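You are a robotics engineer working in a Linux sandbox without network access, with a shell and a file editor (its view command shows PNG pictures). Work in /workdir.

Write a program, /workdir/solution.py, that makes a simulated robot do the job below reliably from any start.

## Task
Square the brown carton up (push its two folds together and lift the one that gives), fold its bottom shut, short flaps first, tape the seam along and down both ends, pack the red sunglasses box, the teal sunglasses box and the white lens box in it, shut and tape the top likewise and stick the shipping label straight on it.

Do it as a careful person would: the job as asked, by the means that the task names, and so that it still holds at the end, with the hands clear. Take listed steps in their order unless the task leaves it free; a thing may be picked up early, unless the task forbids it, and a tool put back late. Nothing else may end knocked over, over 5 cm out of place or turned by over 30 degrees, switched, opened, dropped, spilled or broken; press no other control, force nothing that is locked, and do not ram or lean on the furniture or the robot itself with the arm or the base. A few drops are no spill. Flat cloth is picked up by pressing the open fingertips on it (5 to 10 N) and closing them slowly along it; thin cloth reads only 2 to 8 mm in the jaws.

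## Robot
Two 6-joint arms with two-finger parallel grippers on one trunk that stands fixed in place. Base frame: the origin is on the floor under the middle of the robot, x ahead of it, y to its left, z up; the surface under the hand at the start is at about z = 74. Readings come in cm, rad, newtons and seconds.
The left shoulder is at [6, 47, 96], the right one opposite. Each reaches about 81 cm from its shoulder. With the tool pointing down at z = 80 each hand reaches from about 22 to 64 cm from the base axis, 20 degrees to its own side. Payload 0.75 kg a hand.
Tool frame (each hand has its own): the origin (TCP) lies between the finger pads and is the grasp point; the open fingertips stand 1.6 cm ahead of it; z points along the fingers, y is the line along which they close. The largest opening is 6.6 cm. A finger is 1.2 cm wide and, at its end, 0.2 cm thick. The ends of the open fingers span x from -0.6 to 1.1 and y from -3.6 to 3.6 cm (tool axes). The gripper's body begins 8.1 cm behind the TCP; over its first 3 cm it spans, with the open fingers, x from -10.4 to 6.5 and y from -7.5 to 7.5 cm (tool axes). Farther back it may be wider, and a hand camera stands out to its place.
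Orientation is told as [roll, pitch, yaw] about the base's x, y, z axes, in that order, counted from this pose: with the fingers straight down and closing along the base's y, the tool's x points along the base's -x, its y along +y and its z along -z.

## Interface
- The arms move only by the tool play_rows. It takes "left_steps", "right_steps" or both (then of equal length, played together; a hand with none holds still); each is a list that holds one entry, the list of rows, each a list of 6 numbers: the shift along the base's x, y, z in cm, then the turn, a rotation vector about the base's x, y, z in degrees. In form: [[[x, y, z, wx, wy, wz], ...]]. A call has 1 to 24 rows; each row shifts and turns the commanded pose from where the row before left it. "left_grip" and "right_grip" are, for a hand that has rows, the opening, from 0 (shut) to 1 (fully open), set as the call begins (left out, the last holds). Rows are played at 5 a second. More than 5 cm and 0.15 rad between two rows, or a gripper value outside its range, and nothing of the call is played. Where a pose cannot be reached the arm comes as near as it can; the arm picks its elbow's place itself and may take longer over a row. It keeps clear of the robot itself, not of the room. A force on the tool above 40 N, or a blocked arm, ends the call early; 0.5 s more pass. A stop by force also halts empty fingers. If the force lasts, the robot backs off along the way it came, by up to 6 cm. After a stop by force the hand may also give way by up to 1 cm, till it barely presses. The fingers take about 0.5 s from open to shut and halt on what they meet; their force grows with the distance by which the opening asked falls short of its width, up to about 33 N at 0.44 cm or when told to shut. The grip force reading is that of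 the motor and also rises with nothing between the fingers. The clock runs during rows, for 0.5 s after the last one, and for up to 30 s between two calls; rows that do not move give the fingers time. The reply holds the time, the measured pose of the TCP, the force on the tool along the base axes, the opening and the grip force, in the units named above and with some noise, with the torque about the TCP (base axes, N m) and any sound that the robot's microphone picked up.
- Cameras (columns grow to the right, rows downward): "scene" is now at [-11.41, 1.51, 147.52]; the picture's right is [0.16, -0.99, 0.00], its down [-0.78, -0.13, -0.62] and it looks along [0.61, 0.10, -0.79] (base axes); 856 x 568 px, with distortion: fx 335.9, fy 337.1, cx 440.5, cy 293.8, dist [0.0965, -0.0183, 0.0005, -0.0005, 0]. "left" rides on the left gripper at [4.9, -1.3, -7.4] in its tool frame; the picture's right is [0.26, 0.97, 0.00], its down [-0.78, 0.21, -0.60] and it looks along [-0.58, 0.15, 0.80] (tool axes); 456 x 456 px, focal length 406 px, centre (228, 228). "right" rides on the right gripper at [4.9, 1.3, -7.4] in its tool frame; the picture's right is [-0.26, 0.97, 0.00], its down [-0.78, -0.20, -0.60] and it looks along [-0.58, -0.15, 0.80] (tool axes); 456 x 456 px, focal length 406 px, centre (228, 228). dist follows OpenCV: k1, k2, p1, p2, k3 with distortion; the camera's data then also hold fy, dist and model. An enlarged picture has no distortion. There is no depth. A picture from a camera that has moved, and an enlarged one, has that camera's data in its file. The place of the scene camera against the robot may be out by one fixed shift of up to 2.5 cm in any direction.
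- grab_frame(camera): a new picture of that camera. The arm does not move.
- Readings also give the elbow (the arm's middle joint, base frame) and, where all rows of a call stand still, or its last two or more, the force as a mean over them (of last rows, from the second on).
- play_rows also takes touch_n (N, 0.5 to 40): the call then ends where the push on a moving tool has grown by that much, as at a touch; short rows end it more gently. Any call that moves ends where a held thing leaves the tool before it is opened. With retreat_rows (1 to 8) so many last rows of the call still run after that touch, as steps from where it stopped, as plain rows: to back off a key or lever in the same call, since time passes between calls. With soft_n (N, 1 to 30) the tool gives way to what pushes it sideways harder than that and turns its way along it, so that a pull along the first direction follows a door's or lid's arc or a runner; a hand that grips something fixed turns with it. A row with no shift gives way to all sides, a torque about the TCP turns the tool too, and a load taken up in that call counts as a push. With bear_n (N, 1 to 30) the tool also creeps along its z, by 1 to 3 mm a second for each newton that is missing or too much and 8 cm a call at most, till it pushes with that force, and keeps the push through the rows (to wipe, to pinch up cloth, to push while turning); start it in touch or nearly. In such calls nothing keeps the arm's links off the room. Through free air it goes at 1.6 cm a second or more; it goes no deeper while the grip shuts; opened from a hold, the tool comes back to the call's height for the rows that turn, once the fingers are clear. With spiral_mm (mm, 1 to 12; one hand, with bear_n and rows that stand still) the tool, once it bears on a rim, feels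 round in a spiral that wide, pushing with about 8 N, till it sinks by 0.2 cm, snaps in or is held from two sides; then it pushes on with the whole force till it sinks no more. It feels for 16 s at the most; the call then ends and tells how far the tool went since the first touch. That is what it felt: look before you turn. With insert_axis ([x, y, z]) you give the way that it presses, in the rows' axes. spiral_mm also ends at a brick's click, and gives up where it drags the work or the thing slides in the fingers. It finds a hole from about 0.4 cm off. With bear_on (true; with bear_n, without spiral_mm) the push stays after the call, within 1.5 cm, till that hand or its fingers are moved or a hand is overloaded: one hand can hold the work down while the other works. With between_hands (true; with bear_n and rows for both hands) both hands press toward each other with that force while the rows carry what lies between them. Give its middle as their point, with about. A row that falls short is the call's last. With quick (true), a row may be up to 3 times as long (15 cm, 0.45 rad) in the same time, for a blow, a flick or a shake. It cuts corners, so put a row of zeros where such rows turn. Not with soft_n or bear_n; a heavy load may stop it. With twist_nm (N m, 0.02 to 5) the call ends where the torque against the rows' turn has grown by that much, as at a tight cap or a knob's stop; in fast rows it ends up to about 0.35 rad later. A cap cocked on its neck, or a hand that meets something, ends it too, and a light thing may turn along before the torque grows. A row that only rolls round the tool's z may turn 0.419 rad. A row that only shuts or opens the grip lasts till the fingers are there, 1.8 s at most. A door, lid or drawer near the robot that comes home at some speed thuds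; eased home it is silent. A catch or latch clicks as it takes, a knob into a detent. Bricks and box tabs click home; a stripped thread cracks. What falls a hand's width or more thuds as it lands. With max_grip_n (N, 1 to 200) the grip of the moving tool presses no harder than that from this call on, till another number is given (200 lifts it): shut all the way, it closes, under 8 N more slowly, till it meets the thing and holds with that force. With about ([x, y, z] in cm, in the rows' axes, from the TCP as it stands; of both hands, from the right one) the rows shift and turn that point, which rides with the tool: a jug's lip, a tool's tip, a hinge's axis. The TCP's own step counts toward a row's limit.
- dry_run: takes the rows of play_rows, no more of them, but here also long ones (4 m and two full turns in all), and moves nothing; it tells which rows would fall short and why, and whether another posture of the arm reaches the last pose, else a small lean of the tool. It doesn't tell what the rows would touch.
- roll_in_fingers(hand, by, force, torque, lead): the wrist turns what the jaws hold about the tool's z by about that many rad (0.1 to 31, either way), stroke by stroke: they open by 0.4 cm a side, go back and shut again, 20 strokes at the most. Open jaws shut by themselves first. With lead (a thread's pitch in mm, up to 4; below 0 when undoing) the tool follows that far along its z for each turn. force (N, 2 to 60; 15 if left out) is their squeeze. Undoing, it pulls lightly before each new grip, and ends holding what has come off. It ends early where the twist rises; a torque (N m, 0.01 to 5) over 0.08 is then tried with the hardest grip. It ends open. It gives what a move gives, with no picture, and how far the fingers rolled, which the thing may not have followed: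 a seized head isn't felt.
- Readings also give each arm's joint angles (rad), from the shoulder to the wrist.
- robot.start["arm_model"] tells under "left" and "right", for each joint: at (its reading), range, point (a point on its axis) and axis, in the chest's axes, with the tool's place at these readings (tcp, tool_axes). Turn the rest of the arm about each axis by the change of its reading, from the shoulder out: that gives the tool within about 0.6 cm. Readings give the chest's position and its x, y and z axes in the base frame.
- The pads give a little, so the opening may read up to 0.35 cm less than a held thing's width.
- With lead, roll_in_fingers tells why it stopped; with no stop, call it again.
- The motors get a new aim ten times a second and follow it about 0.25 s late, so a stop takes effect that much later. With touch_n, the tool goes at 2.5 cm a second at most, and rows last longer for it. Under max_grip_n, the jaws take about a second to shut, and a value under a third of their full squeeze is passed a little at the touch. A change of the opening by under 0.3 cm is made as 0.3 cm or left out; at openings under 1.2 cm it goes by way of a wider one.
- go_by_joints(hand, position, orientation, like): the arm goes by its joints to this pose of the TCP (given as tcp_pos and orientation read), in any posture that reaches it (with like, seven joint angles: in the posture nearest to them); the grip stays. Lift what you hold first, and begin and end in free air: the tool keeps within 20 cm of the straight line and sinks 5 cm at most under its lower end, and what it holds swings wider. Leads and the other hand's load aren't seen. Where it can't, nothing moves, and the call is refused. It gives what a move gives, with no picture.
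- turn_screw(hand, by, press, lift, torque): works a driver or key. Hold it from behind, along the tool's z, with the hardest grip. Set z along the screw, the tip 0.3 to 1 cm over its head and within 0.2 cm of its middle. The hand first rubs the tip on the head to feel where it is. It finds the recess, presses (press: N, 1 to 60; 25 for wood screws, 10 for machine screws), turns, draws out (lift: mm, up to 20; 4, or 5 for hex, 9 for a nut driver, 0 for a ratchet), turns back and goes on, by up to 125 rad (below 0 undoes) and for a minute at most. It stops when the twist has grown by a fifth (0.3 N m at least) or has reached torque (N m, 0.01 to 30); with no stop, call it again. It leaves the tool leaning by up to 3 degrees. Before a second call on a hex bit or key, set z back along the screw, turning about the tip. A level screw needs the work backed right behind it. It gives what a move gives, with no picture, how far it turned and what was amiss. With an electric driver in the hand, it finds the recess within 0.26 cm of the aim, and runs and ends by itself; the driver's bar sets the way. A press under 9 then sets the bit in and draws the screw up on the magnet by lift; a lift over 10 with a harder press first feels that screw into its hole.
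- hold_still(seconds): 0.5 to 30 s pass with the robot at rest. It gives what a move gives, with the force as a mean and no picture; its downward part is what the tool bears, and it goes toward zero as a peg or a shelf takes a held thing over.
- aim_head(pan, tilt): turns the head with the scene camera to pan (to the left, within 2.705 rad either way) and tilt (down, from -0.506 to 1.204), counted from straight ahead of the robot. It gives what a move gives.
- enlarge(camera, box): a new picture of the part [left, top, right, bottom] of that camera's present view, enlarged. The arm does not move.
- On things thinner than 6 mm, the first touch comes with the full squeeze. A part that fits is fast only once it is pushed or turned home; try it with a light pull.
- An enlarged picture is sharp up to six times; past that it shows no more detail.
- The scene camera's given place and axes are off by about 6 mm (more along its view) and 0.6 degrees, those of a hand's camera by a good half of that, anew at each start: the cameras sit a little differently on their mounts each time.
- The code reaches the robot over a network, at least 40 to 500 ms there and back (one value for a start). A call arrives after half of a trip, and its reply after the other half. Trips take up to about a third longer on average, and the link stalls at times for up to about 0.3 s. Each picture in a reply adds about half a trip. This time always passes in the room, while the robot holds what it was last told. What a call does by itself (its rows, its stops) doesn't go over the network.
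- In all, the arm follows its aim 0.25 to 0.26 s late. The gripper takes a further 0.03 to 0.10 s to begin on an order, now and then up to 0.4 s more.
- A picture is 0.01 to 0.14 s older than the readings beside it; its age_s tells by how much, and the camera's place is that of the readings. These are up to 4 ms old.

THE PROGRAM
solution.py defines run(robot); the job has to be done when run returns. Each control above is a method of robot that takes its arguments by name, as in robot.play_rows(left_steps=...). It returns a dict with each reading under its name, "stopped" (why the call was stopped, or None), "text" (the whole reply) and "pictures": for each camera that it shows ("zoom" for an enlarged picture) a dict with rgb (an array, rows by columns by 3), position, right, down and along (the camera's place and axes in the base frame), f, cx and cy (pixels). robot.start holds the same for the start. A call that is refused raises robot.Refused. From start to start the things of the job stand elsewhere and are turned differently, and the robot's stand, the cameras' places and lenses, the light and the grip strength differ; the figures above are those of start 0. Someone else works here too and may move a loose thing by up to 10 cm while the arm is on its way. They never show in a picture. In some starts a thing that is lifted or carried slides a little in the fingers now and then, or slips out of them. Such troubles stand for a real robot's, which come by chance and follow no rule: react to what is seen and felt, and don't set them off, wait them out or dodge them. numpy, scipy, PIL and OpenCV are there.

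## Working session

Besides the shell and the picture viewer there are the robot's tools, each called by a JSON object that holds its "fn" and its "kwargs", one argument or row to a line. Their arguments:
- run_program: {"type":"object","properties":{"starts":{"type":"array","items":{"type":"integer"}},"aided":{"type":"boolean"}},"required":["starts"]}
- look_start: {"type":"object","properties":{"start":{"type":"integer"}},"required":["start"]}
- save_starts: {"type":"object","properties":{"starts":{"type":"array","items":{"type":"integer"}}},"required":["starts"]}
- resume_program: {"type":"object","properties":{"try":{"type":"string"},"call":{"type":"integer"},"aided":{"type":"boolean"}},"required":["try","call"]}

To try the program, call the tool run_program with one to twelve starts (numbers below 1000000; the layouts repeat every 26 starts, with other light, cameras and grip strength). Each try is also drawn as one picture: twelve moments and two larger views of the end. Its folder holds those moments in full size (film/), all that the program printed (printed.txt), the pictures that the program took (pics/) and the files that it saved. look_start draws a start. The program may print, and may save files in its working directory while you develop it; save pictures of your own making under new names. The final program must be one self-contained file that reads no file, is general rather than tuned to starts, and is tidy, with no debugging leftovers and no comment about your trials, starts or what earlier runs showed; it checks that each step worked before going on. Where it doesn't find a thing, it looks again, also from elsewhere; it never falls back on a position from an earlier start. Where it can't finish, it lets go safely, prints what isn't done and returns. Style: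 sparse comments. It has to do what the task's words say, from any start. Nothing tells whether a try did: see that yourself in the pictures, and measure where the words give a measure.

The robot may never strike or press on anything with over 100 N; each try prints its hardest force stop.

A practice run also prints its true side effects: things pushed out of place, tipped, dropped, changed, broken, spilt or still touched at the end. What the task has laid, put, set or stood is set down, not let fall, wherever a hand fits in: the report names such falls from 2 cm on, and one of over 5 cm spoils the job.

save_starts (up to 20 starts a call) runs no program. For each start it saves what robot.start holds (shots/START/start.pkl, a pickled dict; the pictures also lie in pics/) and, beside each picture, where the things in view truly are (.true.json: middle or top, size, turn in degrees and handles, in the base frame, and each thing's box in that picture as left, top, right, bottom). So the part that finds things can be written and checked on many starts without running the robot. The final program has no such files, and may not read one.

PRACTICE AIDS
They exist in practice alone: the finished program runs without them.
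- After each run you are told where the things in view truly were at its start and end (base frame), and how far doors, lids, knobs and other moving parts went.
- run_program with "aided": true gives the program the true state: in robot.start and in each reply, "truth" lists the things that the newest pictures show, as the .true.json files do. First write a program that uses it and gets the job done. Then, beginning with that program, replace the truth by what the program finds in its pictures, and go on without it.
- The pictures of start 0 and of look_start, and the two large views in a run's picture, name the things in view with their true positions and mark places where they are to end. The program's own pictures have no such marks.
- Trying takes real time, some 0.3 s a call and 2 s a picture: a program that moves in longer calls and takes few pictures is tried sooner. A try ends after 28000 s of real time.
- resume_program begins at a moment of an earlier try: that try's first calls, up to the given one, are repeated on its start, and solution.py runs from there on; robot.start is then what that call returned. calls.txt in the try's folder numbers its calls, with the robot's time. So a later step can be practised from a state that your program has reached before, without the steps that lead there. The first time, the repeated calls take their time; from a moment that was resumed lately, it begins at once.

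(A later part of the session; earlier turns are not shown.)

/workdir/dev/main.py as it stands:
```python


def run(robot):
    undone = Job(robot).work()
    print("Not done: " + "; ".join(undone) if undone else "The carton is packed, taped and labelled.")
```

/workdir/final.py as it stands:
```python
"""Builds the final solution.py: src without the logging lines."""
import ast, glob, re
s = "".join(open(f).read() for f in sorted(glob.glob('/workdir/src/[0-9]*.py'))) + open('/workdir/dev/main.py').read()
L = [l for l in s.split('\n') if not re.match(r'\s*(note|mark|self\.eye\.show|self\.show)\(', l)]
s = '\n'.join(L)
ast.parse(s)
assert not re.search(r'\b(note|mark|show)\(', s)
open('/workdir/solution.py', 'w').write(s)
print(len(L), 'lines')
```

```bash
cd /workdir && sed -n 200,440p src/50_job.py
```

```text
                self.packing_place = place
                return True
        return False

    def spare_places(self, name, zones, reach):
        """Free places on the table for a box, the best first."""
        item, found = self.items[name], []
        others = [b for n, i in self.items.items() if n != name for b in i.blocks()] + self.carton.blocks()
        for x, y, yaw in product(np.arange(self.near + 2, 60, 1.5), np.arange(self.edge - 2.5, -6, -1.5), range(0, 180, 15)):
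            spot = Item((x, y), yaw, item.size)
            rim, far = spot.outline(), norm(spot.centre[:2] - SHOULDER["left"][:2])
            if far < reach and rim[:, 0].min() > max(self.near, 22) and rim[:, 1].max() < self.edge and all(distance(rim, b).min() > 0 for b in zones):
                room = min(distance(rim, b).min() for b in others)
                found += [(max(0, far - 50) / 6 - min(room, 3.5) - rim[:, 1].min() / 8 + rim[:, 0].max() / 30, spot)] * int(room > 1.6)
        return sorted(found, key=lambda s: s[0])

    def park(self, name, zones):
        """Moves a box out of the zones, to where the left hand can take it from above; failing that, nearer to that hand."""
        item, blocks, rig = self.items[name], self.around(name), self.rig
        holds = []
        for side, (cost, grasp) in product(SIDES, item.grasps(skew=True)):
            m = merit(side, [item.held(grasp, 7), item.held(grasp)], blocks, OPEN, floor=0)
            holds += [(cost - min(m, 1.2) + 0.5 * (side == "right"), side, grasp)] * int(m > 0)
        holds.sort(key=lambda h: h[0])
        best, far = None, norm(item.centre[:2] - SHOULDER["left"][:2])
        for final in (True, False) if holds else ():
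            for cost, spot in self.spare_places(name, zones * final, 57 if final else min(66, far - 5))[::3]:
                if best is not None and cost + holds[0][0] > best[0] or final and not self.handy(name, spot):
                    continue
                for (more, side, grasp), half in product(holds[:10] + holds[10::6], (0, 180)):
                    goal = Item(spot.centre, spot.yaw + half, item.size)
                    total = cost + more + abs(wrap(goal.yaw - item.yaw)) / 300
                    if (best is None or total < best[0]) and merit(side, [goal.held(grasp, 7), goal.held(grasp)], blocks, OPEN, floor=0.5) > 0.5:
                        best = total, side, grasp, goal
            if best:
                break
        else:
            raise NoPlan("no room for the %s box" % name)
        _, side, grasp, goal = best
        note("park", name, side, grasp[1][:, 2] @ item.axes.T @ item.axes, goal.centre, goal.yaw)
        self.take(name, side, grasp)
        self.enter(side, [goal.held(grasp, 7), goal.held(grasp)])
        self.set_down(side, goal.held(grasp))
        rig.nudge(side, 8 * EZ)
        self.items[name] = goal
        self.parked |= {name} if final else set()
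        self.rest(side)

    def pack(self, name, lane):
        """Lays a long box beside a long wall (lane 1 or -1) at the left end, or the short one (lane 0) at the right end.

        The hand only fits the middle of the carton, so the long boxes go in tilted."""
        K, rig, item = self.carton, self.rig, self.items[name]
        a = K.a * (1 if K.a[1] < 0 else -1)
        way, side = (-a, lane * np.cross(EZ, a)) if lane else (a, np.cross(EZ, a))
        tilt, half = 21 * abs(lane), item.size / 2
        floor = level(K.middle, TABLE + 2 * K.BOARD + half[2] * cos(tilt) + half[1] * sin(tilt)) + 10.9 * sin(tilt) * side
        far, low = K.LONG - half[0], 1.5 if lane else 5.5
        stations = [(2 if lane else 0, 20.5), (far - 2, low), (far + 0.5, low), (far + 0.5, 0)]
        inner = K.blocks() + [block(level(K.middle - 4 * a, TABLE), K.axes, (16, 17, 10))] * (lane == 0)
        options = []
        for (cost, grasp), flip in product(item.grasps(), (0, 180)):
            A = turn(np.cross(side, EZ), tilt) @ turn(EZ, azimuth(a) + flip)
            inside = [(floor + d * way + z * EZ + A @ grasp[0], A @ grasp[1]) for d, z in stations]
            room = min(clearance(arm_balls("left", *pose, OPEN), inner) for pose in between([shifted(pose, -0.5 * way) for pose in inside]))
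            if room > -0.8 and merit("left", [item.held(grasp, 7), item.held(grasp)], self.around(name), OPEN, floor=0.3) > 0.3:
                options.append((cost / 2 - 3 * min(room, 0.8), inside, grasp, (round(room, 1), grasp[1][:, 2].round(2), flip)))
        path, grasp, _ = self.plan("left", options, self.around(name, "carton"), OPEN)
        self.take(name, "left", grasp)
        self.enter("left", path)
        self.lowered.add(name)
        rig.move({"left": path[1]}, speed=6)
        rig.settle("left", path[1][0])
        rig.nudge("left", 2.5 * way, speed=3)
        self.eye.show("inside")
        for dodge in (0, 1.2, -2.4):
            if dodge:
                rig.nudge("left", 2 * EZ + dodge * side)
            down = path[3][0][2] - 1.5 - rig.pose("left")[0][2]
            rig.touch("left", down * EZ + 0.8 * way)
            note("set down", (rig.pose("left")[0] - path[3][0]) @ np.c_[way, side, EZ])
            if rig.pose("left")[0][2] < path[3][0][2] + 1.3:
                break
        rig.grip("left", OPEN)
        rig.load["left"] = NO_LOAD
        rig.move({"left": [shifted(rig.aim["left"], 6 * EZ), shifted(path[0], 1 * EZ)]}, speed=8)

    # ------------------------------------------------------------ the flat carton

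    def flat_spot(self):
        """The nearest place for the flat carton from which it can be opened and taken up."""
        K, fixed, spots = self.carton, self.around("carton", *BOXES), []
        hands = np.array([(x, y, 1) for x in (-31, -27, -23, 23, 26, 28) for y in (-5.5, -2.5, 0.5)])
        for dx, dy, twist in product(range(-8, 17, 2), range(-4, 17, 2), range(-10, 36, 5)):
            way = [Item(K.middle + t * vec(dx, dy, 0), K.yaw + t * twist, FLAT) for t in (0.5, 1)]
            goal, moved = way[1], np.hypot(dx, dy) + abs(twist) / 4
            room, elbowroom = (min(distance(points, b).min() for b in fixed) for points in (np.vstack([w.outline() for w in way]), goal.centre + hands @ goal.axes.T))
            lacks = vec(np.interp(goal.yaw, [-105, -65], [49.5, 40]) - goal.centre[0], norm(level(goal.at(-20.5, -2.5, 0) - SHOULDER["left"], 0)) - 69,
                        1 - elbowroom, (abs(goal.yaw + 82) - 25) / 4)
            cost = np.maximum(lacks, 0).sum() * 3
            if moved:
                cost += 1.5 + moved / 8 + np.clip(lacks + 2, 0, 2).sum() / 2 + 3 * max(0, 2 - room) + 6 * (room < 0.5)
            spots.append((cost, moved > 0, goal))
        return min(spots, key=lambda s: s[0])[1:]

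    def work_zones(self):
        W = self.station(TABLE)
        return [block(W.middle + EY, W.axes, (31, 27, 20)), footprint(self.packing_place)]

    def make_room(self, goal):
        K = self.carton
        zones = [goal.block(2), block(goal.at(-27, -2.5, 0), goal.axes, (14, 15, 20))]
        if norm(level(goal.centre - K.middle, 0)) > 1:
            zones.append(Item((K.middle + goal.centre) / 2, (K.yaw + goal.yaw) / 2, FLAT).block(2))
        zones += self.work_zones()
        for name in sorted(BOXES, key=lambda n: -self.items[n].centre[1]):
            item = self.items[name]
            hinders = min(distance(item.outline(), b).min() for b in zones) < -0.7
            if hinders or name not in self.parked and not self.handy(name, item, 0.6):
                try:
                    self.park(name, zones)
                    return True
                except NoPlan:
                    if min(distance(item.outline(), b).min() for b in zones[:-1]) < -0.7 or hinders and not self.give_way(name, [name]):
                        raise
                    if hinders:
                        return True

    def shift_flat(self, goal):
        """Drags the flat carton along the table under the open fingertips of both hands."""
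        K, rig = self.carton, self.rig
        flat, Q = Item(K.middle, K.yaw, FLAT), turn(EZ, goal.yaw - K.yaw)

        def options(side):
            for y, yaw, lean, roll in product((0, -8), range(-60, 61, 30), (0, 15, 30, 45), (0, 180)):
                R = leaning(azimuth(K.middle - SHOULDER[side]) + yaw, lean, roll)
                start, end = (place.at(-16.5 if side == "left" else 10, y, 0.4) for place in (flat, goal))
                yield lean / 50 + abs(yaw) / 300 - y / 16, [tip(start + 7 * EZ, R), tip(start, R), tip(end, Q @ R), tip(end + 7 * EZ, Q @ R)], (y, yaw, lean, roll)

        plan = self.pair(options, self.around("carton"), 6.0)
        paths = {s: plan[s][0] for s in SIDES}
        self.approach(paths, 6.0)
        rig.move({s: shifted(paths[s][1], 1.5 * EZ) for s in SIDES}, speed=8)
        for s in SIDES:
            rig.touch(s, -4 * EZ)
        lag = {s: rig.pose(s)[0] - paths[s][1][0] - 1.4 * EZ for s in SIDES}
        rig.move({s: shifted(paths[s][2], lag[s]) for s in SIDES}, speed=5, turning=12)
        rig.move({s: shifted(rig.aim[s], level(paths[s][2][0] + lag[s] - rig.pose(s)[0], 0)) for s in SIDES}, speed=3)
        rig.move({s: shifted(rig.aim[s], 7 * EZ) for s in SIDES})

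    def open_up(self):
        """Pushes the folds together and lifts the right one. The height of that push has to be right within millimetres."""
        K, rig = self.carton, self.rig
        a, foot = K.a, K.foot + 2.5 * K.up
        stop, start, crease = foot - 13.2 * a, foot + 31.4 * a, foot + 12 * a + 0.4 * EZ
        upright = Carton.lying(K.foot - a, K.yaw, 84).blocks()
        options = []
        for yaw, lean, roll in product(range(-60, 61, 20), (18, 25, 32, 39, 46), range(0, 360, 15)):
            R = leaning(K.yaw + yaw, lean, roll)
            cost = 6 * max(0, abs(slope(R, a) + 0.15) - 0.08) + 8 * max(0, leading(R, a) - 0.22) + abs(yaw) / 200
            for more in (0, 10, 20):
                late = tip(stop, turn(K.up, -more) @ R)
                if cost < 2.5 and clearance(arm_balls("left", *late), upright) > -0.3:
                    options.append((cost + more / 60, [tip(stop + 8 * EZ, R), tip(stop, R), late], (yaw, lean, roll, round(slope(R, a), 2), round(leading(R, a), 2))))
                    break
        left, _ = self.plan("left", options, self.around("carton"))

        def lifting(t):
            R = leaning(K.yaw + 180, np.interp(t, [15, 50, 80], [23, 45, 52]))
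            return tip(crease + np.interp(t, [10, 45], [14.3, 15.3]) * (cos(t) * a + sin(t) * EZ), R)

        R = lifting(0)[1]
        self.approach({"right": [tip(start + 9 * EZ, R), tip(start, R), lifting(50), lifting(85)], "left": left}, 0)
        rig.move({"left": shifted(left[1], 2 * EZ), "right": tip(start + 2.5 * EZ, R)}, speed=8)
        ground = [rig.touch(side, -5 * EZ) for side in SIDES]
        if any(p is None or abs(p[2] - TABLE) > 2 for p in ground):
            raise Trouble("no table beside the carton")
        self.eye.calibrate(*SIDES)
        if K.corner > 24:
            return rig.nudge("right", 6 * a + 10 * EZ, speed=8)
        floor, lift, heights = rig.tip("right")[2], 0.1, [0.33, 0.43, 0.25, 0.38]

        def lag():
            return (rig.pose("right")[0] - rig.aim["right"][0]) @ a

        def span():
            return norm(rig.tip("right") - rig.tip("left"))

        def gaping():
            return self.eye.carton(Carton.lying(K.foot, K.yaw, 25)).corner > 20

        for _ in range(14):
            ready = tip(level(start, floor + lift), R)
            rig.move({"right": [tip(level(start, floor - 0.8), R), ready]}, speed=2)
            rig.nudge("right", -6.3 * a, speed=3)
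            for _ in range(2):
                if K.corner <= 7 and lag() < 1.0 and rig.tip("right")[2] < floor + 0.5:
                    rig.nudge("right", -a, speed=3)
            pushed, above, blocked = rig.aim["right"], rig.tip("right")[2] - floor, lag() > 1.0
            note("push", round(above, 2), round(lag(), 2))
            if K.corner > 7 or blocked and -0.12 < above - heights[0] < 0.17:
                flat = span()
                rig.move({"right": [shifted(pushed, 4 * EZ), lifting(25), lifting(35)]}, speed=3)
                note("lift", round(lag(), 2), round(flat, 1), round(span() - flat, 2), rig.force("right"))
                if span() < flat - 0.7 and lag() > 0.25 or (K.corner > 7 or span() < flat - 0.7) and gaping():
                    break
                rig.move({"right": [shifted(lifting(25), 3 * a), shifted(ready, 3 * EZ)]}, speed=5)
                heights.append(heights.pop(0))
            elif not blocked:
                rig.move({"right": [shifted(pushed, 2 * EZ), shifted(ready, 2 * EZ)]}, speed=5)
            lift += np.clip(heights[0] - above, -0.6, 0.35)
            rig.move({"right": ready}, speed=3)
        else:
            return rig.move({side: shifted(rig.aim[side], 8 * EZ) for side in SIDES})
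        crease = crease + ((rig.tip("left") - crease) @ a + 24.2) * a
        late = shifted(left[2], rig.aim["left"][0] - left[1][0] + 0.4 * a)
        rig.move({"right": lifting(48)}, speed=5)
        rig.move({"right": lifting(60), "left": late}, speed=5)
        rig.move({"right": arc(lifting, 60, 86)}, speed=5)
        self.eye.show("opened")
        rig.wait(10)
        rig.move({"right": arc(lifting, 86, 24)}, speed=8)
        rig.move({"right": [shifted(lifting(14), 5 * a + EZ), shifted(lifting(14), 6 * a + 10 * EZ)]}, speed=8)
        self.carton = Carton.lying(K.foot, K.yaw, 24)
        self.done.append("open")

    def stand_up(self, goals):
        """Takes the lying carton by its upper flap and stands it on end at one of the goals. A thin tube is first raised against the left fingers."""
        K, rig = self.carton, self.rig
        a, n, out, thin = K.a, K.up, 5.8, K.corner < 65
        foot = K.foot + thin * min(0.0, (rig.tip("left") - K.foot) @ a + 12.5) * a
        high = TABLE + (30.5 if thin else 26.5)
        crowded = [2 * any(distance(item.outline(), b).min() < 1 for item in self.items.values() for b in goal.blocks()) for goal in goals]
        options = []
        for goal, dip, aside, k, along in product(goals, range(12, 70, 8), range(-15, 61, 15), (1, -1), (-5,) if thin else (0, 4, 8)):
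            flat = tool(turn(EZ, aside) @ -n, k * EZ)

            def held(t, dip, rise=0.0):
                crease = Carton.lying(foot, K.yaw, t).on_flap("long", 1, 0, 0, along) + (rise - 0.2) * EZ
                return crease + out * (cos(dip) * n + sin(dip) * EZ), turn(a, -dip) @ flat
```

```bash
cd /workdir && python3 final.py && cat > tmp/lint.py <<'EOF'
import ast,re,collections
s=open('/workdir/solution.py').read(); t=ast.parse(s)
words=collections.Counter(re.findall(r'[A-Za-z_]\w*',s))
for n in ast.walk(t):
    if isinstance(n,(ast.FunctionDef,ast.ClassDef)) and words[n.name]<2 and not n.name.startswith('__'): print('unused def',n.name,n.lineno)
    if isinstance(n,ast.FunctionDef):
        st={x.id for x in ast.walk(n) if isinstance(x,ast.Name) and isinstance(x.ctx,ast.Store)}|{a.arg for a in n.args.args}
        ld={x.id for x in ast.walk(n) if isinstance(x,ast.Name) and isinstance(x.ctx,ast.Load)}
        for v in st-ld-{'_','self'}: print('unused local',n.name,v,n.lineno)
    if isinstance(n,ast.Name) and isinstance(n.ctx,ast.Store) and n.id.isupper() and words[n.id]<2: print('unused const',n.id)
    if isinstance(n,ast.Attribute) and isinstance(n.ctx,ast.Store) and words[n.attr]<2: print('unused attr',n.attr)
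print('long lines',sum(len(l)>160 for l in s.split('\n')),max(map(len,s.split('\n'))))
EOF
python3 tmp/lint.py; sed -n 1,135p src/10_core.py
```

```text
2593 lines
unused def run 2590
unused local route spare 402
unused local carton score 1273
unused local moved share 1286
unused local lifted spare 438
long lines 9 171
"""Squares up a carton, shuts and tapes it, packs it and labels it. Lengths are in cm, angles in degrees."""
from contextlib import suppress
from itertools import product

import cv2
import numpy as np
from scipy import ndimage
from scipy.optimize import least_squares, minimize
from scipy.spatial.transform import Rotation

TABLE, TABLE_DEPTH = 74.0, 70.0
EX, EY, EZ = np.eye(3)
DOWN = np.diag([-1.0, 1.0, -1.0])
SIDES = ("left", "right")
OPEN, NO_LOAD = 6.6, np.zeros((0, 4))


class Trouble(Exception):
    """A step did not work."""


class Slipped(Trouble):
    """A thing has left the fingers."""


class NoWay(Trouble):
    """An arm can't get there."""


class NoPlan(NoWay):
    """A move was not begun."""


class Short(NoWay):
    """A move ended at the limit of the arm's reach."""


def first_of(action, choices):
    """Does an action with the first of the choices for which there is a plan."""
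    for choice in choices[:-1]:
        with suppress(NoPlan):
            return action(*choice)
    return action(*choices[-1])


# ---------------------------------------------------------------- geometry

def vec(*v):
    return np.array(v, float)


def norm(v):
    return float(np.linalg.norm(v))


def unit(v):
    return np.asarray(v, float) / (norm(v) + 1e-12)


def sin(deg):
    return np.sin(np.radians(deg))


def cos(deg):
    return np.cos(np.radians(deg))


def spin(w):
    return cv2.Rodrigues(np.radians(np.asarray(w, float)))[0]


def turn(axis, deg):
    return spin(unit(axis) * deg)


def rotvec(R):
    return np.degrees(Rotation.from_matrix(R).as_rotvec())


def wrap(a, period=360.0):
    return (a + period / 2) % period - period / 2


def heading(deg):
    return vec(cos(deg), sin(deg), 0)


def azimuth(v):
    return float(np.degrees(np.arctan2(v[1], v[0])))


def level(p, z):
    return vec(p[0], p[1], z)


def tool(z, y):
    """Tool axes with the fingers along z, closing as nearly as possible along y."""
    z = unit(z)
    y = unit(y - z * np.dot(y, z))
    return np.column_stack([np.cross(y, z), y, z])


def leaning(yaw, lean, roll=0.0):
    """Fingers down, leaning toward the heading yaw; without roll the hand camera is below."""
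    return turn(EZ, yaw) @ turn(EY, -lean) @ DOWN @ turn(EZ, roll)


def tip(p, R):
    """The pose that puts the fingertips at p."""
    return p - 1.6 * R[:, 2], R


def shifted(pose, d):
    return pose[0] + d, pose[1]


def backed(pose, d):
    return shifted(pose, -d * pose[1][:, 2])


def between(path, cm=3.0, deg=6.0):
    yield path[0]
    for (p, R), (q, S) in zip(path, path[1:]):
        w = rotvec(S @ R.T)
        n = int(max(norm(q - p) / cm, norm(w) / deg)) + 1
        for t in np.arange(1, n + 1) / n:
            yield p + t * (q - p), spin(t * w) @ R


# ---------------------------------------------------------------- the arms

SHOULDER = {"left": vec(6, 47, 96), "right": vec(6, -47, 96)}
UPPER, FORE, HAND, CRANK = 30.594, 30.0, 20.0, 11.31
LIMITS = np.array([[-175, 175], [-104, 70], [16, 178], [-175, 175], [-105, 126], [-175, 175]], float)
SENSE = {"left": vec(-1, 1, 1, -1, 1, -1), "right": np.ones(6)}
```

```bash
cd /workdir && sed -n 440,690p src/50_job.py
```

```text
            grip, R = K.on_flap("long", 1, 0, out, along) - 0.2 * EZ, turn(a, -dip) @ flat
            grip[2] = max(grip[2], TABLE + 1.2 - 1.6 * R[2, 2] + 3.6 * abs(R[2, 1]) + 0.55 * abs(R[2, 0]))
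            stood = goal.on_flap("long", 1, 0, out, along), goal.axes @ K.axes.T @ flat
            raising = [held(36, (dip + 16) / 2), held(50, 16), held(65, 12, 0.5), held(84, 12, 1)] if thin else [held(K.corner, dip)]
            lifted = shifted(raising[-1], 5 * EZ + 8 * thin * a)
            drift = 0.3 * (stood[0] - lifted[0])
            swung = level(lifted[0] + drift - thin * (drift @ a) * a, high), turn(a, -50) @ flat
            path = [(grip + 4.6 * n + 7 * EZ, R), (grip + 4.6 * n, R), (grip, R), held(K.corner, dip), *raising,
                    lifted, swung, (level(stood[0], high), stood[1]), shifted(stood, 2.5 * EZ), stood]
            body = clearance(arm_balls("right", *path[1], OPEN)[6:], K.blocks())
            cost = dip / 16 + abs(aside) / 120 + along / 15 + goals.index(goal) / 4 + 2 * max(0, 0.6 - body) + crowded[goals.index(goal)]
            options.append((cost, path, goal, (dip, aside, k, along, round(body, 1), goal.middle, goal.yaw)))
        path, goal, _ = self.plan("right", options, self.around("carton"), OPEN)
        self.approach({"right": path}, OPEN)
        rig.move({"right": path[1]}, speed=7)
        rig.settle("right", path[1][0])
        lag = rig.aim["right"][0] - path[1][0]
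        rig.move({"right": shifted(path[2], lag)}, speed=5)
        self.eye.show("before pinch")
        self.pinch({"right": shifted(path[3], lag)})
        if thin:
            rig.move({"right": path[4:-5]}, speed=6)
            rig.wait(3)
            self.eye.show("raised")
            rig.move({"left": [shifted(rig.aim["left"], 1.5 * EZ - a), shifted(rig.aim["left"], 10 * EZ - 8 * a)], "right": path[-5]})
            self.rest("left")
        rig.move({"right": path[-5:-2]}, speed=10, turning=25)
        self.eye.show("hanging")
        rig.move({"right": path[-2]}, speed=6)
        rig.touch("right", -4.5 * EZ)
        self.eye.show("standing")
        rig.grip("right", 3.0)
        rig.move({"right": backed(rig.aim["right"], 7)})
        self.carton = goal

    # ------------------------------------------------------------ the flaps

    def ends(self, kind, K=None):
        """Which of two opposite flaps falls to which hand."""
        K = K or self.carton
        k = max((-1, 1), key=lambda k: K.hinge(kind, k)[0][1] - 0.3 * K.hinge(kind, k)[0][0])
        return {"left": (kind, k), "right": (kind, -k)}

    def pair(self, options, blocks, gap):
        """Paths for both hands that keep clear of each other; options gives those of one hand."""
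        plans = []
        for first, second in (SIDES, SIDES[::-1]):
            one = choose(first, options(first), blocks, gap)
            two = choose(second, options(second), blocks, gap, [arm_balls(first, *pose, gap) for pose in one[1]])
            plans.append((min(one[0], two[0]), {first: one[1:], second: two[1:]}))
            if plans[-1][0] > 0.8:
                break
        room, plan = max(plans, key=lambda p: p[0])
        note("pair", round(room, 2), [plan[s][-1] for s in SIDES])
        if room < -0.3:
            raise NoPlan("the arms find no way to work together there")
        return plan

    def square(self, goal):
        """Takes the open tube by its short flaps, bends its corners past square if it is still thin, and sets it down square."""
        K, rig, flaps = self.carton, self.rig, self.ends("short")
        yaw, over, error = K.yaw + wrap(goal.yaw - K.yaw, 180), K.corner < 72, np.clip(K.corner - 90, -12, 12)
        error *= not over and abs(error) > 4

        def stage(t, corner, lift):
            middle = level(K.middle + t * (goal.middle - K.middle), K.middle[2] + lift)
            return Carton(middle, heading(K.yaw + t * (yaw - K.yaw)), EZ, corner)

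        high = 5 if norm(level(goal.middle - K.middle, 0)) + abs(yaw - K.yaw) / 5 > 3 or over else 1.5
        stages = [stage(0, K.corner, 0), stage(0, K.corner, high)]
        if over:
            stages += [stage(0, c, high) for c in np.linspace(K.corner, 134, 6)[1:]] + [stage(0.2, 110, high)]
        stages += [stage(t, 90 - error, high) for t in (0.5, 1)] + [stage(1, 90 - error, 0)]

        def options(side):
            for lean, aside, q in product((0, 8, 16), range(-40, 41, 10), (1, -1)):
                path = []
                for C in stages:
                    _, u, half = C.hinge(*flaps[side])
                    R = tool(sin(lean) * u - cos(lean) * EZ + np.tan(np.radians(aside)) * unit(half), q * (cos(lean) * u + sin(lean) * EZ))
                    path.append((C.on_flap(*flaps[side], -lean, 6.9) + 0.18 * u, R))
                astride = tip(K.on_flap(*flaps[side], K.flaps[flaps[side]], 5.3) + 0.4 * K.hinge(*flaps[side])[1], path[0][1])
                yield lean / 16 + abs(aside) / 60, [shifted(astride, 6 * EZ), astride] + path + [backed(path[-1], 5.5)], (lean, aside, q)

        plan = self.pair(options, self.around("carton"), 4.0)
        paths = {s: plan[s][0] for s in SIDES}
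        self.approach(paths, 5.0)
        rig.move({s: paths[s][1] for s in SIDES}, speed=5)
        for s in SIDES:
            rig.settle(s, paths[s][1][0])
        self.pinch({s: shifted(paths[s][2], rig.aim[s][0] - paths[s][1][0]) for s in SIDES})
        if over:
            rig.move({s: paths[s][3:9] for s in SIDES}, speed=8, turning=25)
            rig.wait(10)
            self.eye.show("over")
        rig.move({s: paths[s][9 if over else 3:-2] for s in SIDES}, speed=8, turning=25)
        self.eye.show("carried")
        rig.move({s: paths[s][-2] for s in SIDES}, speed=4)
        self.eye.show("down")
        rig.move({s: rig.aim[s] for s in SIDES}, gaps=dict.fromkeys(SIDES, 4.5))
        rig.move({s: paths[s][-1] for s in SIDES})
        self.carton = stage(1, 90, 0)

    def fold(self):
        """Folds the short flaps against each other with the outer fingers' pads, so that the carton stays put."""
        K, rig, flaps, end, gap = self.carton, self.rig, self.ends("short"), 80, 5.0
        blocks = self.around("carton") + [K.flap(*f, t) for f, t in K.flaps.items() if f[0] == "long"]

        def options(side):
            flap = flaps[side]
            _, u, half = K.hinge(*flap)
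            for lean, aside, q in product((10, 20, 30), range(-50, 51, 10), (1, -1)):
                R = tool(-EZ + np.tan(np.radians(lean)) * u + np.tan(np.radians(aside)) * unit(half), q * u)

                def pose(t, gap=gap, back=0.0, R=R, q=q):
                    return tip(K.on_flap(*flap, t, 6.3) - back * u + gap / 2 * q * R[:, 1], R)

                ready = pose(K.flaps[flap], OPEN, 2.2)
                yield abs(aside) / 100 + abs(lean - 20) / 30, [shifted(ready, 5.5 * EZ), ready, pose(45), pose(end)], pose, (lean, aside, q)

        plan = self.pair(options, blocks, gap)
        pose, start = {s: plan[s][1] for s in SIDES}, {s: K.flaps[flaps[s]] for s in SIDES}
        self.approach({s: plan[s][0] for s in SIDES}, OPEN)
        rig.move({s: plan[s][0][1] for s in SIDES}, speed=6)
        rig.move({s: shifted(pose[s](start[s], back=0.3), 0.4 * EZ) for s in SIDES}, speed=3, gaps=dict.fromkeys(SIDES, gap))
        rig.move({s: [pose[s](t) for t in np.linspace(start[s], end, 10)[1:]] for s in SIDES}, speed=3)
        rig.wait(5)
        rig.move({s: [pose[s](60), pose[s](35, back=1), shifted(pose[s](10, back=1), 4 * EZ)] for s in SIDES}, speed=6)
        self.expect("short", 48)

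    def tuck(self, end):
        """Bends both short flaps far into the carton, so that they stay nearly shut."""
        K, rig, flaps = self.carton, self.rig, self.ends("short")
        blocks = self.around("carton") + [K.flap(*f, t) for f, t in K.flaps.items() if f[0] == "long"]

        def options(side):
            flap = flaps[side]
            _, u, half = K.hinge(*flap)
            for lean, aside, roll in product((10, 17, 24), range(-20, 21, 10), range(0, 360, 15)):
                R = tool(-EZ + np.tan(np.radians(lean)) * u + np.tan(np.radians(aside)) * unit(half), half) @ turn(EZ, roll)
                for along in (-2, 0, 2):
                    path = [tip(K.on_flap(*flap, t, 5.6, along), R) for t in (K.flaps[flap], 75, 95, 115, end)]
                    yield abs(aside) / 60 + abs(lean - 17) / 30 + abs(along) / 5, [shifted(path[0], 4 * EZ - u)] + path, (lean, aside, roll, along)

        plan = self.pair(options, blocks, 0.0)
        paths = {s: plan[s][0] for s in SIDES}
        self.approach(paths, 0)
        rig.move({s: paths[s][1:] for s in SIDES}, speed=4)
        self.eye.show("tucked")
        for s in SIDES:
            rig.settle(s, paths[s][-1][0])
        rig.wait(12)
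        self.eye.show("held")
        rig.move({s: paths[s][-2::-1] + [backed(paths[s][0], 4)] for s in SIDES}, speed=7)
        self.expect("short", 76)
        self.done.append("tuck")

    def pinches(self, side, m):
        """Ways to pinch a long flap near the end that falls to this hand, and to bend it in and back."""
        K = self.carton
        k, u = self.ends("short")[side][1], K.hinge("long", m)[1]
        blocks = [K.flap("long", -m, K.flaps["long", -m]), block(K.middle, K.axes, (24, 17, 9))]
        for aside, along, q in product(range(20, 71, 10), (7, 9), (1, -1)):
            path, room = [], 1.5
            for t in np.maximum((0, 14, 28, 40, 56, 72, 56, 40), K.flaps["long", m]):
                normal = cos(t) * u - sin(t) * EZ
                z = -cos(aside) * (sin(t) * u + cos(t) * EZ) - sin(aside) * k * K.a
                path.append((K.on_flap("long", m, t, 6.6, k * (along + sin(aside))) + 0.18 * normal, tool(z, q * normal)))
                room = min(room, clearance(arm_balls(side, *path[-1], 1.0), blocks))
            if room > 0:
                yield abs(aside - 45) / 50 - room, [backed(path[0], 7)] + path + [backed(path[-1], 7)], (aside, along, q, round(room, 1))

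    def wedges(self, m):
        """Ways to put the open fingers between the short flaps, clear of the long flap that is to be bent."""
        K = self.carton
        for (lean, across), aside in product(((15, 1.8), (22, 2.5), (30, 3.6)), (-10, 0, 10)):
            R = tool(sin(lean) * m * K.b - cos(lean) * EZ + sin(aside) * K.a, K.a)
            down = tip(K.top + across * m * K.b - 3.3 * EZ, R if R[:, 0] @ K.b * m < 0 else R @ turn(EZ, 180))
            yield abs(aside) / 15 + abs(lean - 24) / 20, [shifted(down, 14 * EZ - 2 * m * K.b), shifted(down, 8 * EZ - 0.3 * m * K.b), down]

    def bend_long(self, which, wedged):
        """Bends one of the long flaps in. The first would jam on the short flaps if the other hand did not wedge them down."""
        rig, fixed, plans = self.rig, self.around("carton"), []
        for (side, other), m in product((SIDES, SIDES[::-1]), which):
            room, wedge, away = 2.0, None, [arm_balls(other, *REST[other])]
            if wedged:
                room, wedge = choose(other, self.wedges(m), fixed, OPEN)
                away = [np.vstack([arm_balls(other, *pose, OPEN) for pose in wedge])] * 5 + away
            pinch = choose(side, self.pinches(side, m), fixed, 3.0, away)
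            if pinch:
                note(side, m, round(room, 2), round(pinch[0], 2), pinch[2])
                plans.append((min(room, pinch[0]) + min(pinch[2][3], 1), side, other, m, wedge, pinch[1]))
        if not plans or max(p[0] for p in plans) < 0:
            raise NoWay("no hand can take a long flap")
        _, side, other, m, wedge, pinch = max(plans, key=lambda p: p[0])
        self.enter(other, wedge or [REST[other]], OPEN)
        self.approach({side: pinch}, 5.0)
        rig.move({side: pinch[1]}, speed=5)
        rig.settle(side, pinch[1][0])
        self.pinch({side: rig.aim[side]})
        if wedged:
            rig.move({other: wedge[1:]}, speed=5)
            rig.settle(other, wedge[2][0])
        rig.move({side: [shifted(pose, -0.4 * EZ) for pose in pinch[2:5]]}, speed=4, turning=15)
        self.eye.show("started")
        if wedged:
            rig.move({other: wedge[1::-1]}, speed=8)
            self.rest(other)
        rig.move({side: [shifted(pose, -0.4 * EZ) for pose in pinch[5:7]]}, speed=4, turning=15)
        rig.wait(10)
        self.carton.flaps["long", m] = 39.0
        self.expect("short", 85)
        rig.move({side: pinch[7:9]}, speed=5, turning=20)
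        rig.grip(side, 2.5)
        rig.move({side: pinch[9]})

    def press_long(self):
        """Presses both long flaps shut for a while, after which one hand can hold them."""
        K, rig, flaps = self.carton, self.rig, self.ends("long")
        near = -np.sign(K.a[0]) * K.a * np.clip(K.hinge(*flaps["left"])[0][0] - 43, 0, 4)

        def options(side):
            flap = flaps[side]
            _, u, half = K.hinge(*flap)
            for lean, aside, roll in product((10, 20, 30, 40), range(-40, 41, 20), range(0, 360, 30)):
                R = tool(-EZ + np.tan(np.radians(lean)) * u + np.tan(np.radians(aside)) * unit(half), half) @ turn(EZ, roll)
                path = [tip(K.on_flap(*flap, t, 6.2) + near, R) for t in (min(30, K.flaps[flap]), 55, 72, 90)]
                yield abs(aside) / 80 + abs(lean - 30) / 30, [shifted(path[0], 6 * EZ - u)] + path, (lean, aside, roll)

        plan = self.pair(options, self.around("carton"), 0.0)
        paths = {s: plan[s][0] for s in SIDES}
        self.approach(paths, 0)
        rig.move({s: paths[s][1:-1] + [shifted(paths[s][-1], -1.5 * EZ)] for s in SIDES}, speed=4)
        self.eye.show("pressed")
        rig.wait(12)
        rig.move({s: paths[s][-2::-1] for s in SIDES}, speed=7)
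        K.flaps.update({flap: 53.0 for flap in flaps.values()})
        self.done.append("press")
```

```bash
cd /workdir && cat b.sh && cat final.py && cat tmp/lint.py && python3 tmp/lint.py 2>&1 | tail -30
```

```text
#!/bin/bash
# b.sh [-r run mark] files...
cd /workdir
if [ "$1" = "-r" ]; then f=$(ls -d runs/$2*|tail -1)/mark_$3.pkl; shift 3; fi
cat src/[0-9]*.py $@ > solution.py
if [ -n "$f" ]; then echo "STATE = '$(base64 -w0 $f)'" >> solution.py; python3 -c "import pickle;print('resume','$f'.split('/')[1],pickle.load(open('$f','rb'))['n'])"; fi
python3 -m py_compile solution.py
"""Builds the final solution.py: src without the logging lines."""
import ast, glob, re
s = "".join(open(f).read() for f in sorted(glob.glob('/workdir/src/[0-9]*.py'))) + open('/workdir/dev/main.py').read()
L = [l for l in s.split('\n') if not re.match(r'\s*(note|mark|self\.eye\.show|self\.show)\(', l)]
s = '\n'.join(L)
ast.parse(s)
assert not re.search(r'\b(note|mark|show)\(', s)
open('/workdir/solution.py', 'w').write(s)
print(len(L), 'lines')
import ast,re,collections
s=open('/workdir/solution.py').read(); t=ast.parse(s)
words=collections.Counter(re.findall(r'[A-Za-z_]\w*',s))
for n in ast.walk(t):
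    if isinstance(n,(ast.FunctionDef,ast.ClassDef)) and words[n.name]<2 and not n.name.startswith('__'): print('unused def',n.name,n.lineno)
    if isinstance(n,ast.FunctionDef):
        st={x.id for x in ast.walk(n) if isinstance(x,ast.Name) and isinstance(x.ctx,ast.Store)}|{a.arg for a in n.args.args}
        ld={x.id for x in ast.walk(n) if isinstance(x,ast.Name) and isinstance(x.ctx,ast.Load)}
        for v in st-ld-{'_','self'}: print('unused local',n.name,v,n.lineno)
    if isinstance(n,ast.Name) and isinstance(n.ctx,ast.Store) and n.id.isupper() and words[n.id]<2: print('unused const',n.id)
    if isinstance(n,ast.Attribute) and isinstance(n.ctx,ast.Store) and words[n.attr]<2: print('unused attr',n.attr)
print('long lines',sum(len(l)>160 for l in s.split('\n')),max(map(len,s.split('\n'))))
unused def run 2590
unused local route spare 402
unused local carton score 1273
unused local moved share 1286
unused local lifted spare 438
long lines 9 171
```

```bash
cd /workdir && grep -n "spare\|score\b\|share" src/*.py | head -60; wc -l src/*.py; cat nt.sh; cat dev/log.py
```

```text
src/10_core.py:175:        both, spare = postures(side, p, R)
src/10_core.py:179:        least = min(least, (q - LIMITS[:, 0]).min(), (LIMITS[:, 1] - q).min(), 10 * (spare - 0.4), 110 - min(step), abs(q[4]))
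src/10_core.py:237:    best, score = None, -np.inf
src/10_core.py:239:        if 2.0 - option[0] <= score:
src/10_core.py:241:        m = merit(side, option[1], blocks, gap, others, score + option[0])
src/10_core.py:242:        if m - option[0] - 3 * (m < 0) > score:
src/10_core.py:243:            best, score = (m, *option[1:]), m - option[0] - 3 * (m < 0)
src/10_core.py:440:            both, spare = postures(side, p + height * EZ, R)
src/10_core.py:453:        dice, fixed, score, best = np.random.default_rng(0), len(routes), min(needed, 0), None
src/10_core.py:461:                if least < score:
src/10_core.py:464:                score, best = least, routes[i]
src/10_core.py:465:            if best and (score >= needed or i >= fixed - 1 and score > 1):
src/30_sight.py:13:def percentile(values, mask, share):
src/30_sight.py:14:    return np.percentile(values[mask] if mask.any() else values, share)
src/30_sight.py:109:    It lies on a long wall if height is None. A rectangle's four edges and its colour get weights; shared edges count once."""
src/30_sight.py:165:    def score(self, shape, q, level):
src/30_sight.py:166:        """For each row of q: the length of edge that is found, less what is missing, plus the area in the right colour; and the share found."""
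src/30_sight.py:182:        share = np.repeat(lengths / 6, 6, 2) * seen[..., :24]
src/30_sight.py:183:        found = (self.levels[level][np.repeat(bins, 6, 2), rows[..., :24], columns[..., :24]] * share).sum((1, 2))
src/30_sight.py:185:        return found - 0.25 * share.sum((1, 2)) + coloured, found / (share.sum((1, 2)) + 1)
src/30_sight.py:188:        """The best row near the guess, its score and the share of its edges that was found. Flaps don't shut by themselves."""
src/30_sight.py:194:            return np.concatenate([self.score(shape, q[i:i + 150], level)[0] for i in range(0, len(q), 150)]) - 1.5 * doubt
src/30_sight.py:221:        score, share = self.score(shape, q, 2)
src/30_sight.py:222:        return q[0], score[0], share[0]
src/30_sight.py:235:    def score(self, shape, q, level):
src/30_sight.py:242:        share = np.linalg.norm(self.PIECES[:, 1], axis=1) * 2 * (seen & self.open[rows, columns])
src/30_sight.py:243:        found = (self.levels[level][np.rint(np.arctan2(d[..., 1], d[..., 0]) * 12 / np.pi).astype(int) % 12, rows, columns] * share).sum(1)
src/30_sight.py:245:        return 2 * (found - 0.25 * share.sum(1)) + self.colour[rows, columns].sum(1), found / (share.sum(1) + 20)
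src/30_sight.py:270:    def score(self, shape, q, level):
src/40_eye.py:127:        q, score, share = match.search(lambda q: box_panels(q, LABEL, p[2]), (p[0], p[1], yaw), (1.5, 1.5, 25), 1200)
src/40_eye.py:130:        note("sheet", q, score, share)
src/40_eye.py:131:        return label if share > 0.55 and score > 20 else None
src/40_eye.py:144:        q, score, share = Match(view, p, "white", 0.25, self.arms(view)).search(shape, (0, 0, 0, 8), (0.8, 0.8, 25, 2), 1500)
src/40_eye.py:145:        note("in hand", q, score, share)
src/40_eye.py:146:        return q[:3] if share > 0.6 and score > 10 else None
src/40_eye.py:184:        q, score, share = match.search(shape, (p[0], p[1], 0), (4.5, 4.5, 110), 4000)
src/40_eye.py:185:        return score, share, resting_gun(shape(q[None])[0][0], wrap(q[2]), *rest)
src/40_eye.py:188:        """The best fit of the tape gun, however it lies, after its score. The matches keep what the views have shown."""
src/40_eye.py:194:            score, share, gun = max(fits, key=lambda f: f[0])
src/40_eye.py:198:            if min(score, 140 * share) > best[0]:
src/40_eye.py:199:                best, matches[:] = (min(score, 140 * share), gun), match.earlier + [match]
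src/40_eye.py:215:        seen, _, share = match.search(shape, hold, (0.8, 0.5, 5, 6))
src/40_eye.py:216:        note("held", seen, share)
src/40_eye.py:217:        return seen if share > 0.58 and np.abs(seen[2:]).max() < 25 else hold
src/40_eye.py:221:        q, score, share = match.search(lambda q: box_panels(q, size, TABLE, name != "white"), guess, spread, 600)
src/40_eye.py:222:        return score * (1.06 if tuple(size) == BOXES[name] else 1), share, Item(q, q[2], size)
src/40_eye.py:238:                score, share, item = max(fits, key=lambda f: f[0])
src/40_eye.py:240:                if share > (0.5 if item.size[2] < 6 else 0.68) and score > 1.5 * x and item.centre[0] < self.near + 43:
src/40_eye.py:267:        q, score, share = match.search(self.shape(K), self.row(K), spread, int(2500 * far))
src/40_eye.py:269:            seen, share = Carton.lying(q, wrap(q[2]), max(q[3], 2), K.based), share / np.interp(q[3], [6, 14], [0.62, 1])
src/40_eye.py:272:        return score, share, seen
src/40_eye.py:277:        score, share, seen = self.fit_carton(Match(view, K.middle, "brown", 0.08, self.arms(view)), K)
src/40_eye.py:278:        note("carton", round(score), round(share, 2))
src/40_eye.py:279:        if share < 0.6 or norm(seen.middle - K.middle) > 8:
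src/40_eye.py:284:            score, share, seen = max(fits, key=lambda f: f[0] * (1.25 if f is fits[0] else 1))
src/40_eye.py:285:        if share < 0.4:
src/40_eye.py:293:        q, score, share = match.search(shape, row, [4, 4, 10] + fixed, 1500)
src/40_eye.py:295:        note("moved?", colour, (q - row)[:3], round(score), round(here), round(share, 2))
src/40_eye.py:296:        clear = score > max(here, 0) + 0.3 * least * radius and norm((q - row)[:2]) < farthest
src/50_job.py:121:            score, seen = self.eye.gun(view, self.carton, matches, last)
   484 src/10_core.py
   252 src/20_things.py
   272 src/30_sight.py
   319 src/40_eye.py
   678 src/50_job.py
   245 src/60_tape.py
    98 src/70_label.py
   289 src/80_run.py
   139 src/base.py
  2776 total
#!/bin/bash
# nt.sh run [from-call]
cd /workdir; for d in $(ls -d runs/$1 2>/dev/null || ls -d runs/$1*); do echo "== $d"; awk -v n=${2:-0} '/MARK/{on=($3>=n)} on||n==0' $d/notes.txt | grep -v -E "^ *(held|plan|pinch|gun|sheet|box |calibrated|\[|show|moved|carton [0-9]|wide|reach|set down)" | sed 's/  */ /g; s/\[ /[/g; s/\. / /g; s/\.\]/]/g; s/ \]/]/g' | cut -c1-${W:-170} | awk '/MARK/{m=$3; next} {print (m?"@" m:"") $0; m=""}'; done


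np.set_printoptions(suppress=True, precision=2, linewidth=200, legacy="1.25")
TRUTH, NOTES = {}, open("notes.txt", "w")


def note(*a):
    print("  ", *a, file=NOTES, flush=True)


class Logged:
    """Writes every call to log.txt."""
    def __init__(self, robot):
        self.r, self.start, self.Refused, self.n, self.f, self.rig = robot, robot.start, robot.Refused, 0, open("log.txt", "w"), None

    def __getattr__(self, name):
        def call(**kw):
            s = getattr(self.r, name)(**kw)
            self.n += 1
            if "truth" in s:
                TRUTH.update({t["name"].replace("brown carton ", ""): dict(t, n=self.n) for t in s["truth"]})
            line = "%d %s %s" % (self.n, name[:5], {k: (round(v, 2) if isinstance(v, float) else v) for k, v in kw.items() if "steps" not in k and k not in ("position", "orientation", "like", "box")} or "")
            for side in SIDES:
                if side + "_steps" in kw or kw.get("hand") == side or name == "hold_still":
                    R = Rotation.from_euler("xyz", s[side + "_orientation"]).as_matrix() @ DOWN
                    d = np.sum(kw.get(side + "_steps", [[[0] * 6]])[0], 0)
                    line += " %s d%s tip%s F%s g%.1f" % (side[0].upper(), np.round(d[:3], 1), np.round(vec(*s[side + "_tcp_pos"]) + 1.6 * R[:, 2], 1), np.round(s[side + "_wrist_force"]), s[side + "_finger_gap"])
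            self.f.write(line + (" STOP " + str(s["stopped"]) if s.get("stopped") else "") + " " + str(s.get("sound", "") or "") + "\n")
            if "out of reach" in s.get("text", ""):
                self.f.write("   TEXT " + " ".join(l for l in s["text"].splitlines() if "reach" in l)[:600] + str([np.degrees(s[k + "_joint angles"]).round() for k in SIDES]) + "\n")
            self.f.flush()
            return s
        return call


def mark(j, tag):
    """A point to resume from."""
    import pickle
    if not isinstance(j.rig.robot, Logged):
        return
    def flat(o):
        return ("obj", type(o).__name__, {k: v for k, v in o.__dict__.items() if k != "rgb"}) if isinstance(o, (Item, Carton, View)) else {k: flat(v) for k, v in o.items()} if isinstance(o, dict) else type(o)(map(flat, o)) if type(o) in (tuple, list) else o
    n = j.rig.robot.n + globals().get("BASE", 0)
    keep = {"job": flat({k: v for k, v in j.__dict__.items() if k not in ("rig", "eye")}), "order": j.rig.order, "offsets": j.rig.offsets, "lost": j.rig.lost, "load": j.rig.load, "n": n,
            "eye": flat({k: v for k, v in j.eye.__dict__.items() if k in ("correction", "near", "edge", "sightings", "touches")})}
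    if keep["eye"].get("frame"): keep["eye"]["frame"] = dict(keep["eye"]["frame"], rgb=np.zeros((568, 856, 3), np.uint8)[:0])
    pickle.dump(keep, open("mark_%d.pkl" % n, "wb"))
    note("MARK", tag, n, "t=%.0f" % j.rig.state["clock"])
    j.rig.robot.f.write("MARK %s\n" % tag)


def resumed(robot):
    import pickle, base64
    global BASE
    def back(o):
        if isinstance(o, tuple) and len(o) == 3 and isinstance(o[0], str) and o[0] == "obj":
            x = object.__new__(globals()[o[1]]); x.__dict__.update(o[2]); return x
        return {k: back(v) for k, v in o.items()} if isinstance(o, dict) else type(o)(map(back, o)) if type(o) in (tuple, list) else o
    keep = pickle.loads(base64.b64decode(STATE))
    j = Job(Logged(robot))
    j.__dict__.update(back(keep["job"])); j.eye.__dict__.update(back(keep["eye"]))
    j.eye.scene()
    j.rig.order, j.rig.offsets, j.rig.lost, BASE = keep["order"], keep["offsets"], keep["lost"], keep["n"]
    j.rig.load = keep.get("load", j.rig.load)
    return j




def show(self, tag, p=None, r=24):
    if tag == "wall":
        s, was = p, p.hold
        free = s.at; s.hold = self.gun_held(was); A = s.axes.T @ self.rig.pose("right")[1] @ gun_in_hand(s.hold)[1]
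        note("WALL", self.rig.robot.n, "aim", s.aim, "free", free, "true", s.at, "rise %.0f" % np.degrees(np.arctan2(-A[2, 0], -A[0, 0])), "axis", A[:, 2]); s.hold = was
        return
    t = {k.replace(" flap", "").replace("bottom", "B").replace("top", "T"): round(v["now"]) for k, v in TRUTH.items() if "now" in v and v["n"] >= self.rig.robot.n - 3}
    if any(w in tag for w in SHOW):
        self.zoom(vec(42, -10, 85) if p is None else p, r)
        note("show", tag, self.rig.robot.n)


Eye.show, SHOW, TROUBLES, LAST = show, ("inside", "hanging", "before pinch", "clasp 3", "led"), 6, 99
_persist_look = Job.look


def look(self):
    K = _persist_look(self)
    t = TRUTH.get("brown carton", {})
    a = {k.split()[0][0] + k.split()[1][0]: round(v["now"]) for k, v in TRUTH.items() if "now" in v and v["n"] >= self.rig.robot.n - 2}
    note("LOOK", self.rig.robot.n + globals().get("BASE", 0), "lies" if K.lies else "z%.0f" % K.middle[2], Eye.row(K).round(1), "| truth", t.get("centre"), t.get("yaw"), str(a).replace("'", "").replace(": ", ""))
    return K


Job.look = look


def run(robot):
    import time
    j = resumed(robot) if "STATE" in globals() and robot.start["clock"] > 1 else Job(Logged(robot))
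    steps, persist = j.steps()[getattr(j, "stage", 0):LAST + 1], j.persist
    Job.steps = lambda self: steps
    count = iter(range(getattr(j, "stage", 0), 99))

    def staged(self, step, rounds):
        self.stage = next(count)
        return persist(step, rounds)
    Job.persist = staged
    print("UNDONE", j.work(), "cpu", round(time.process_time()))
```

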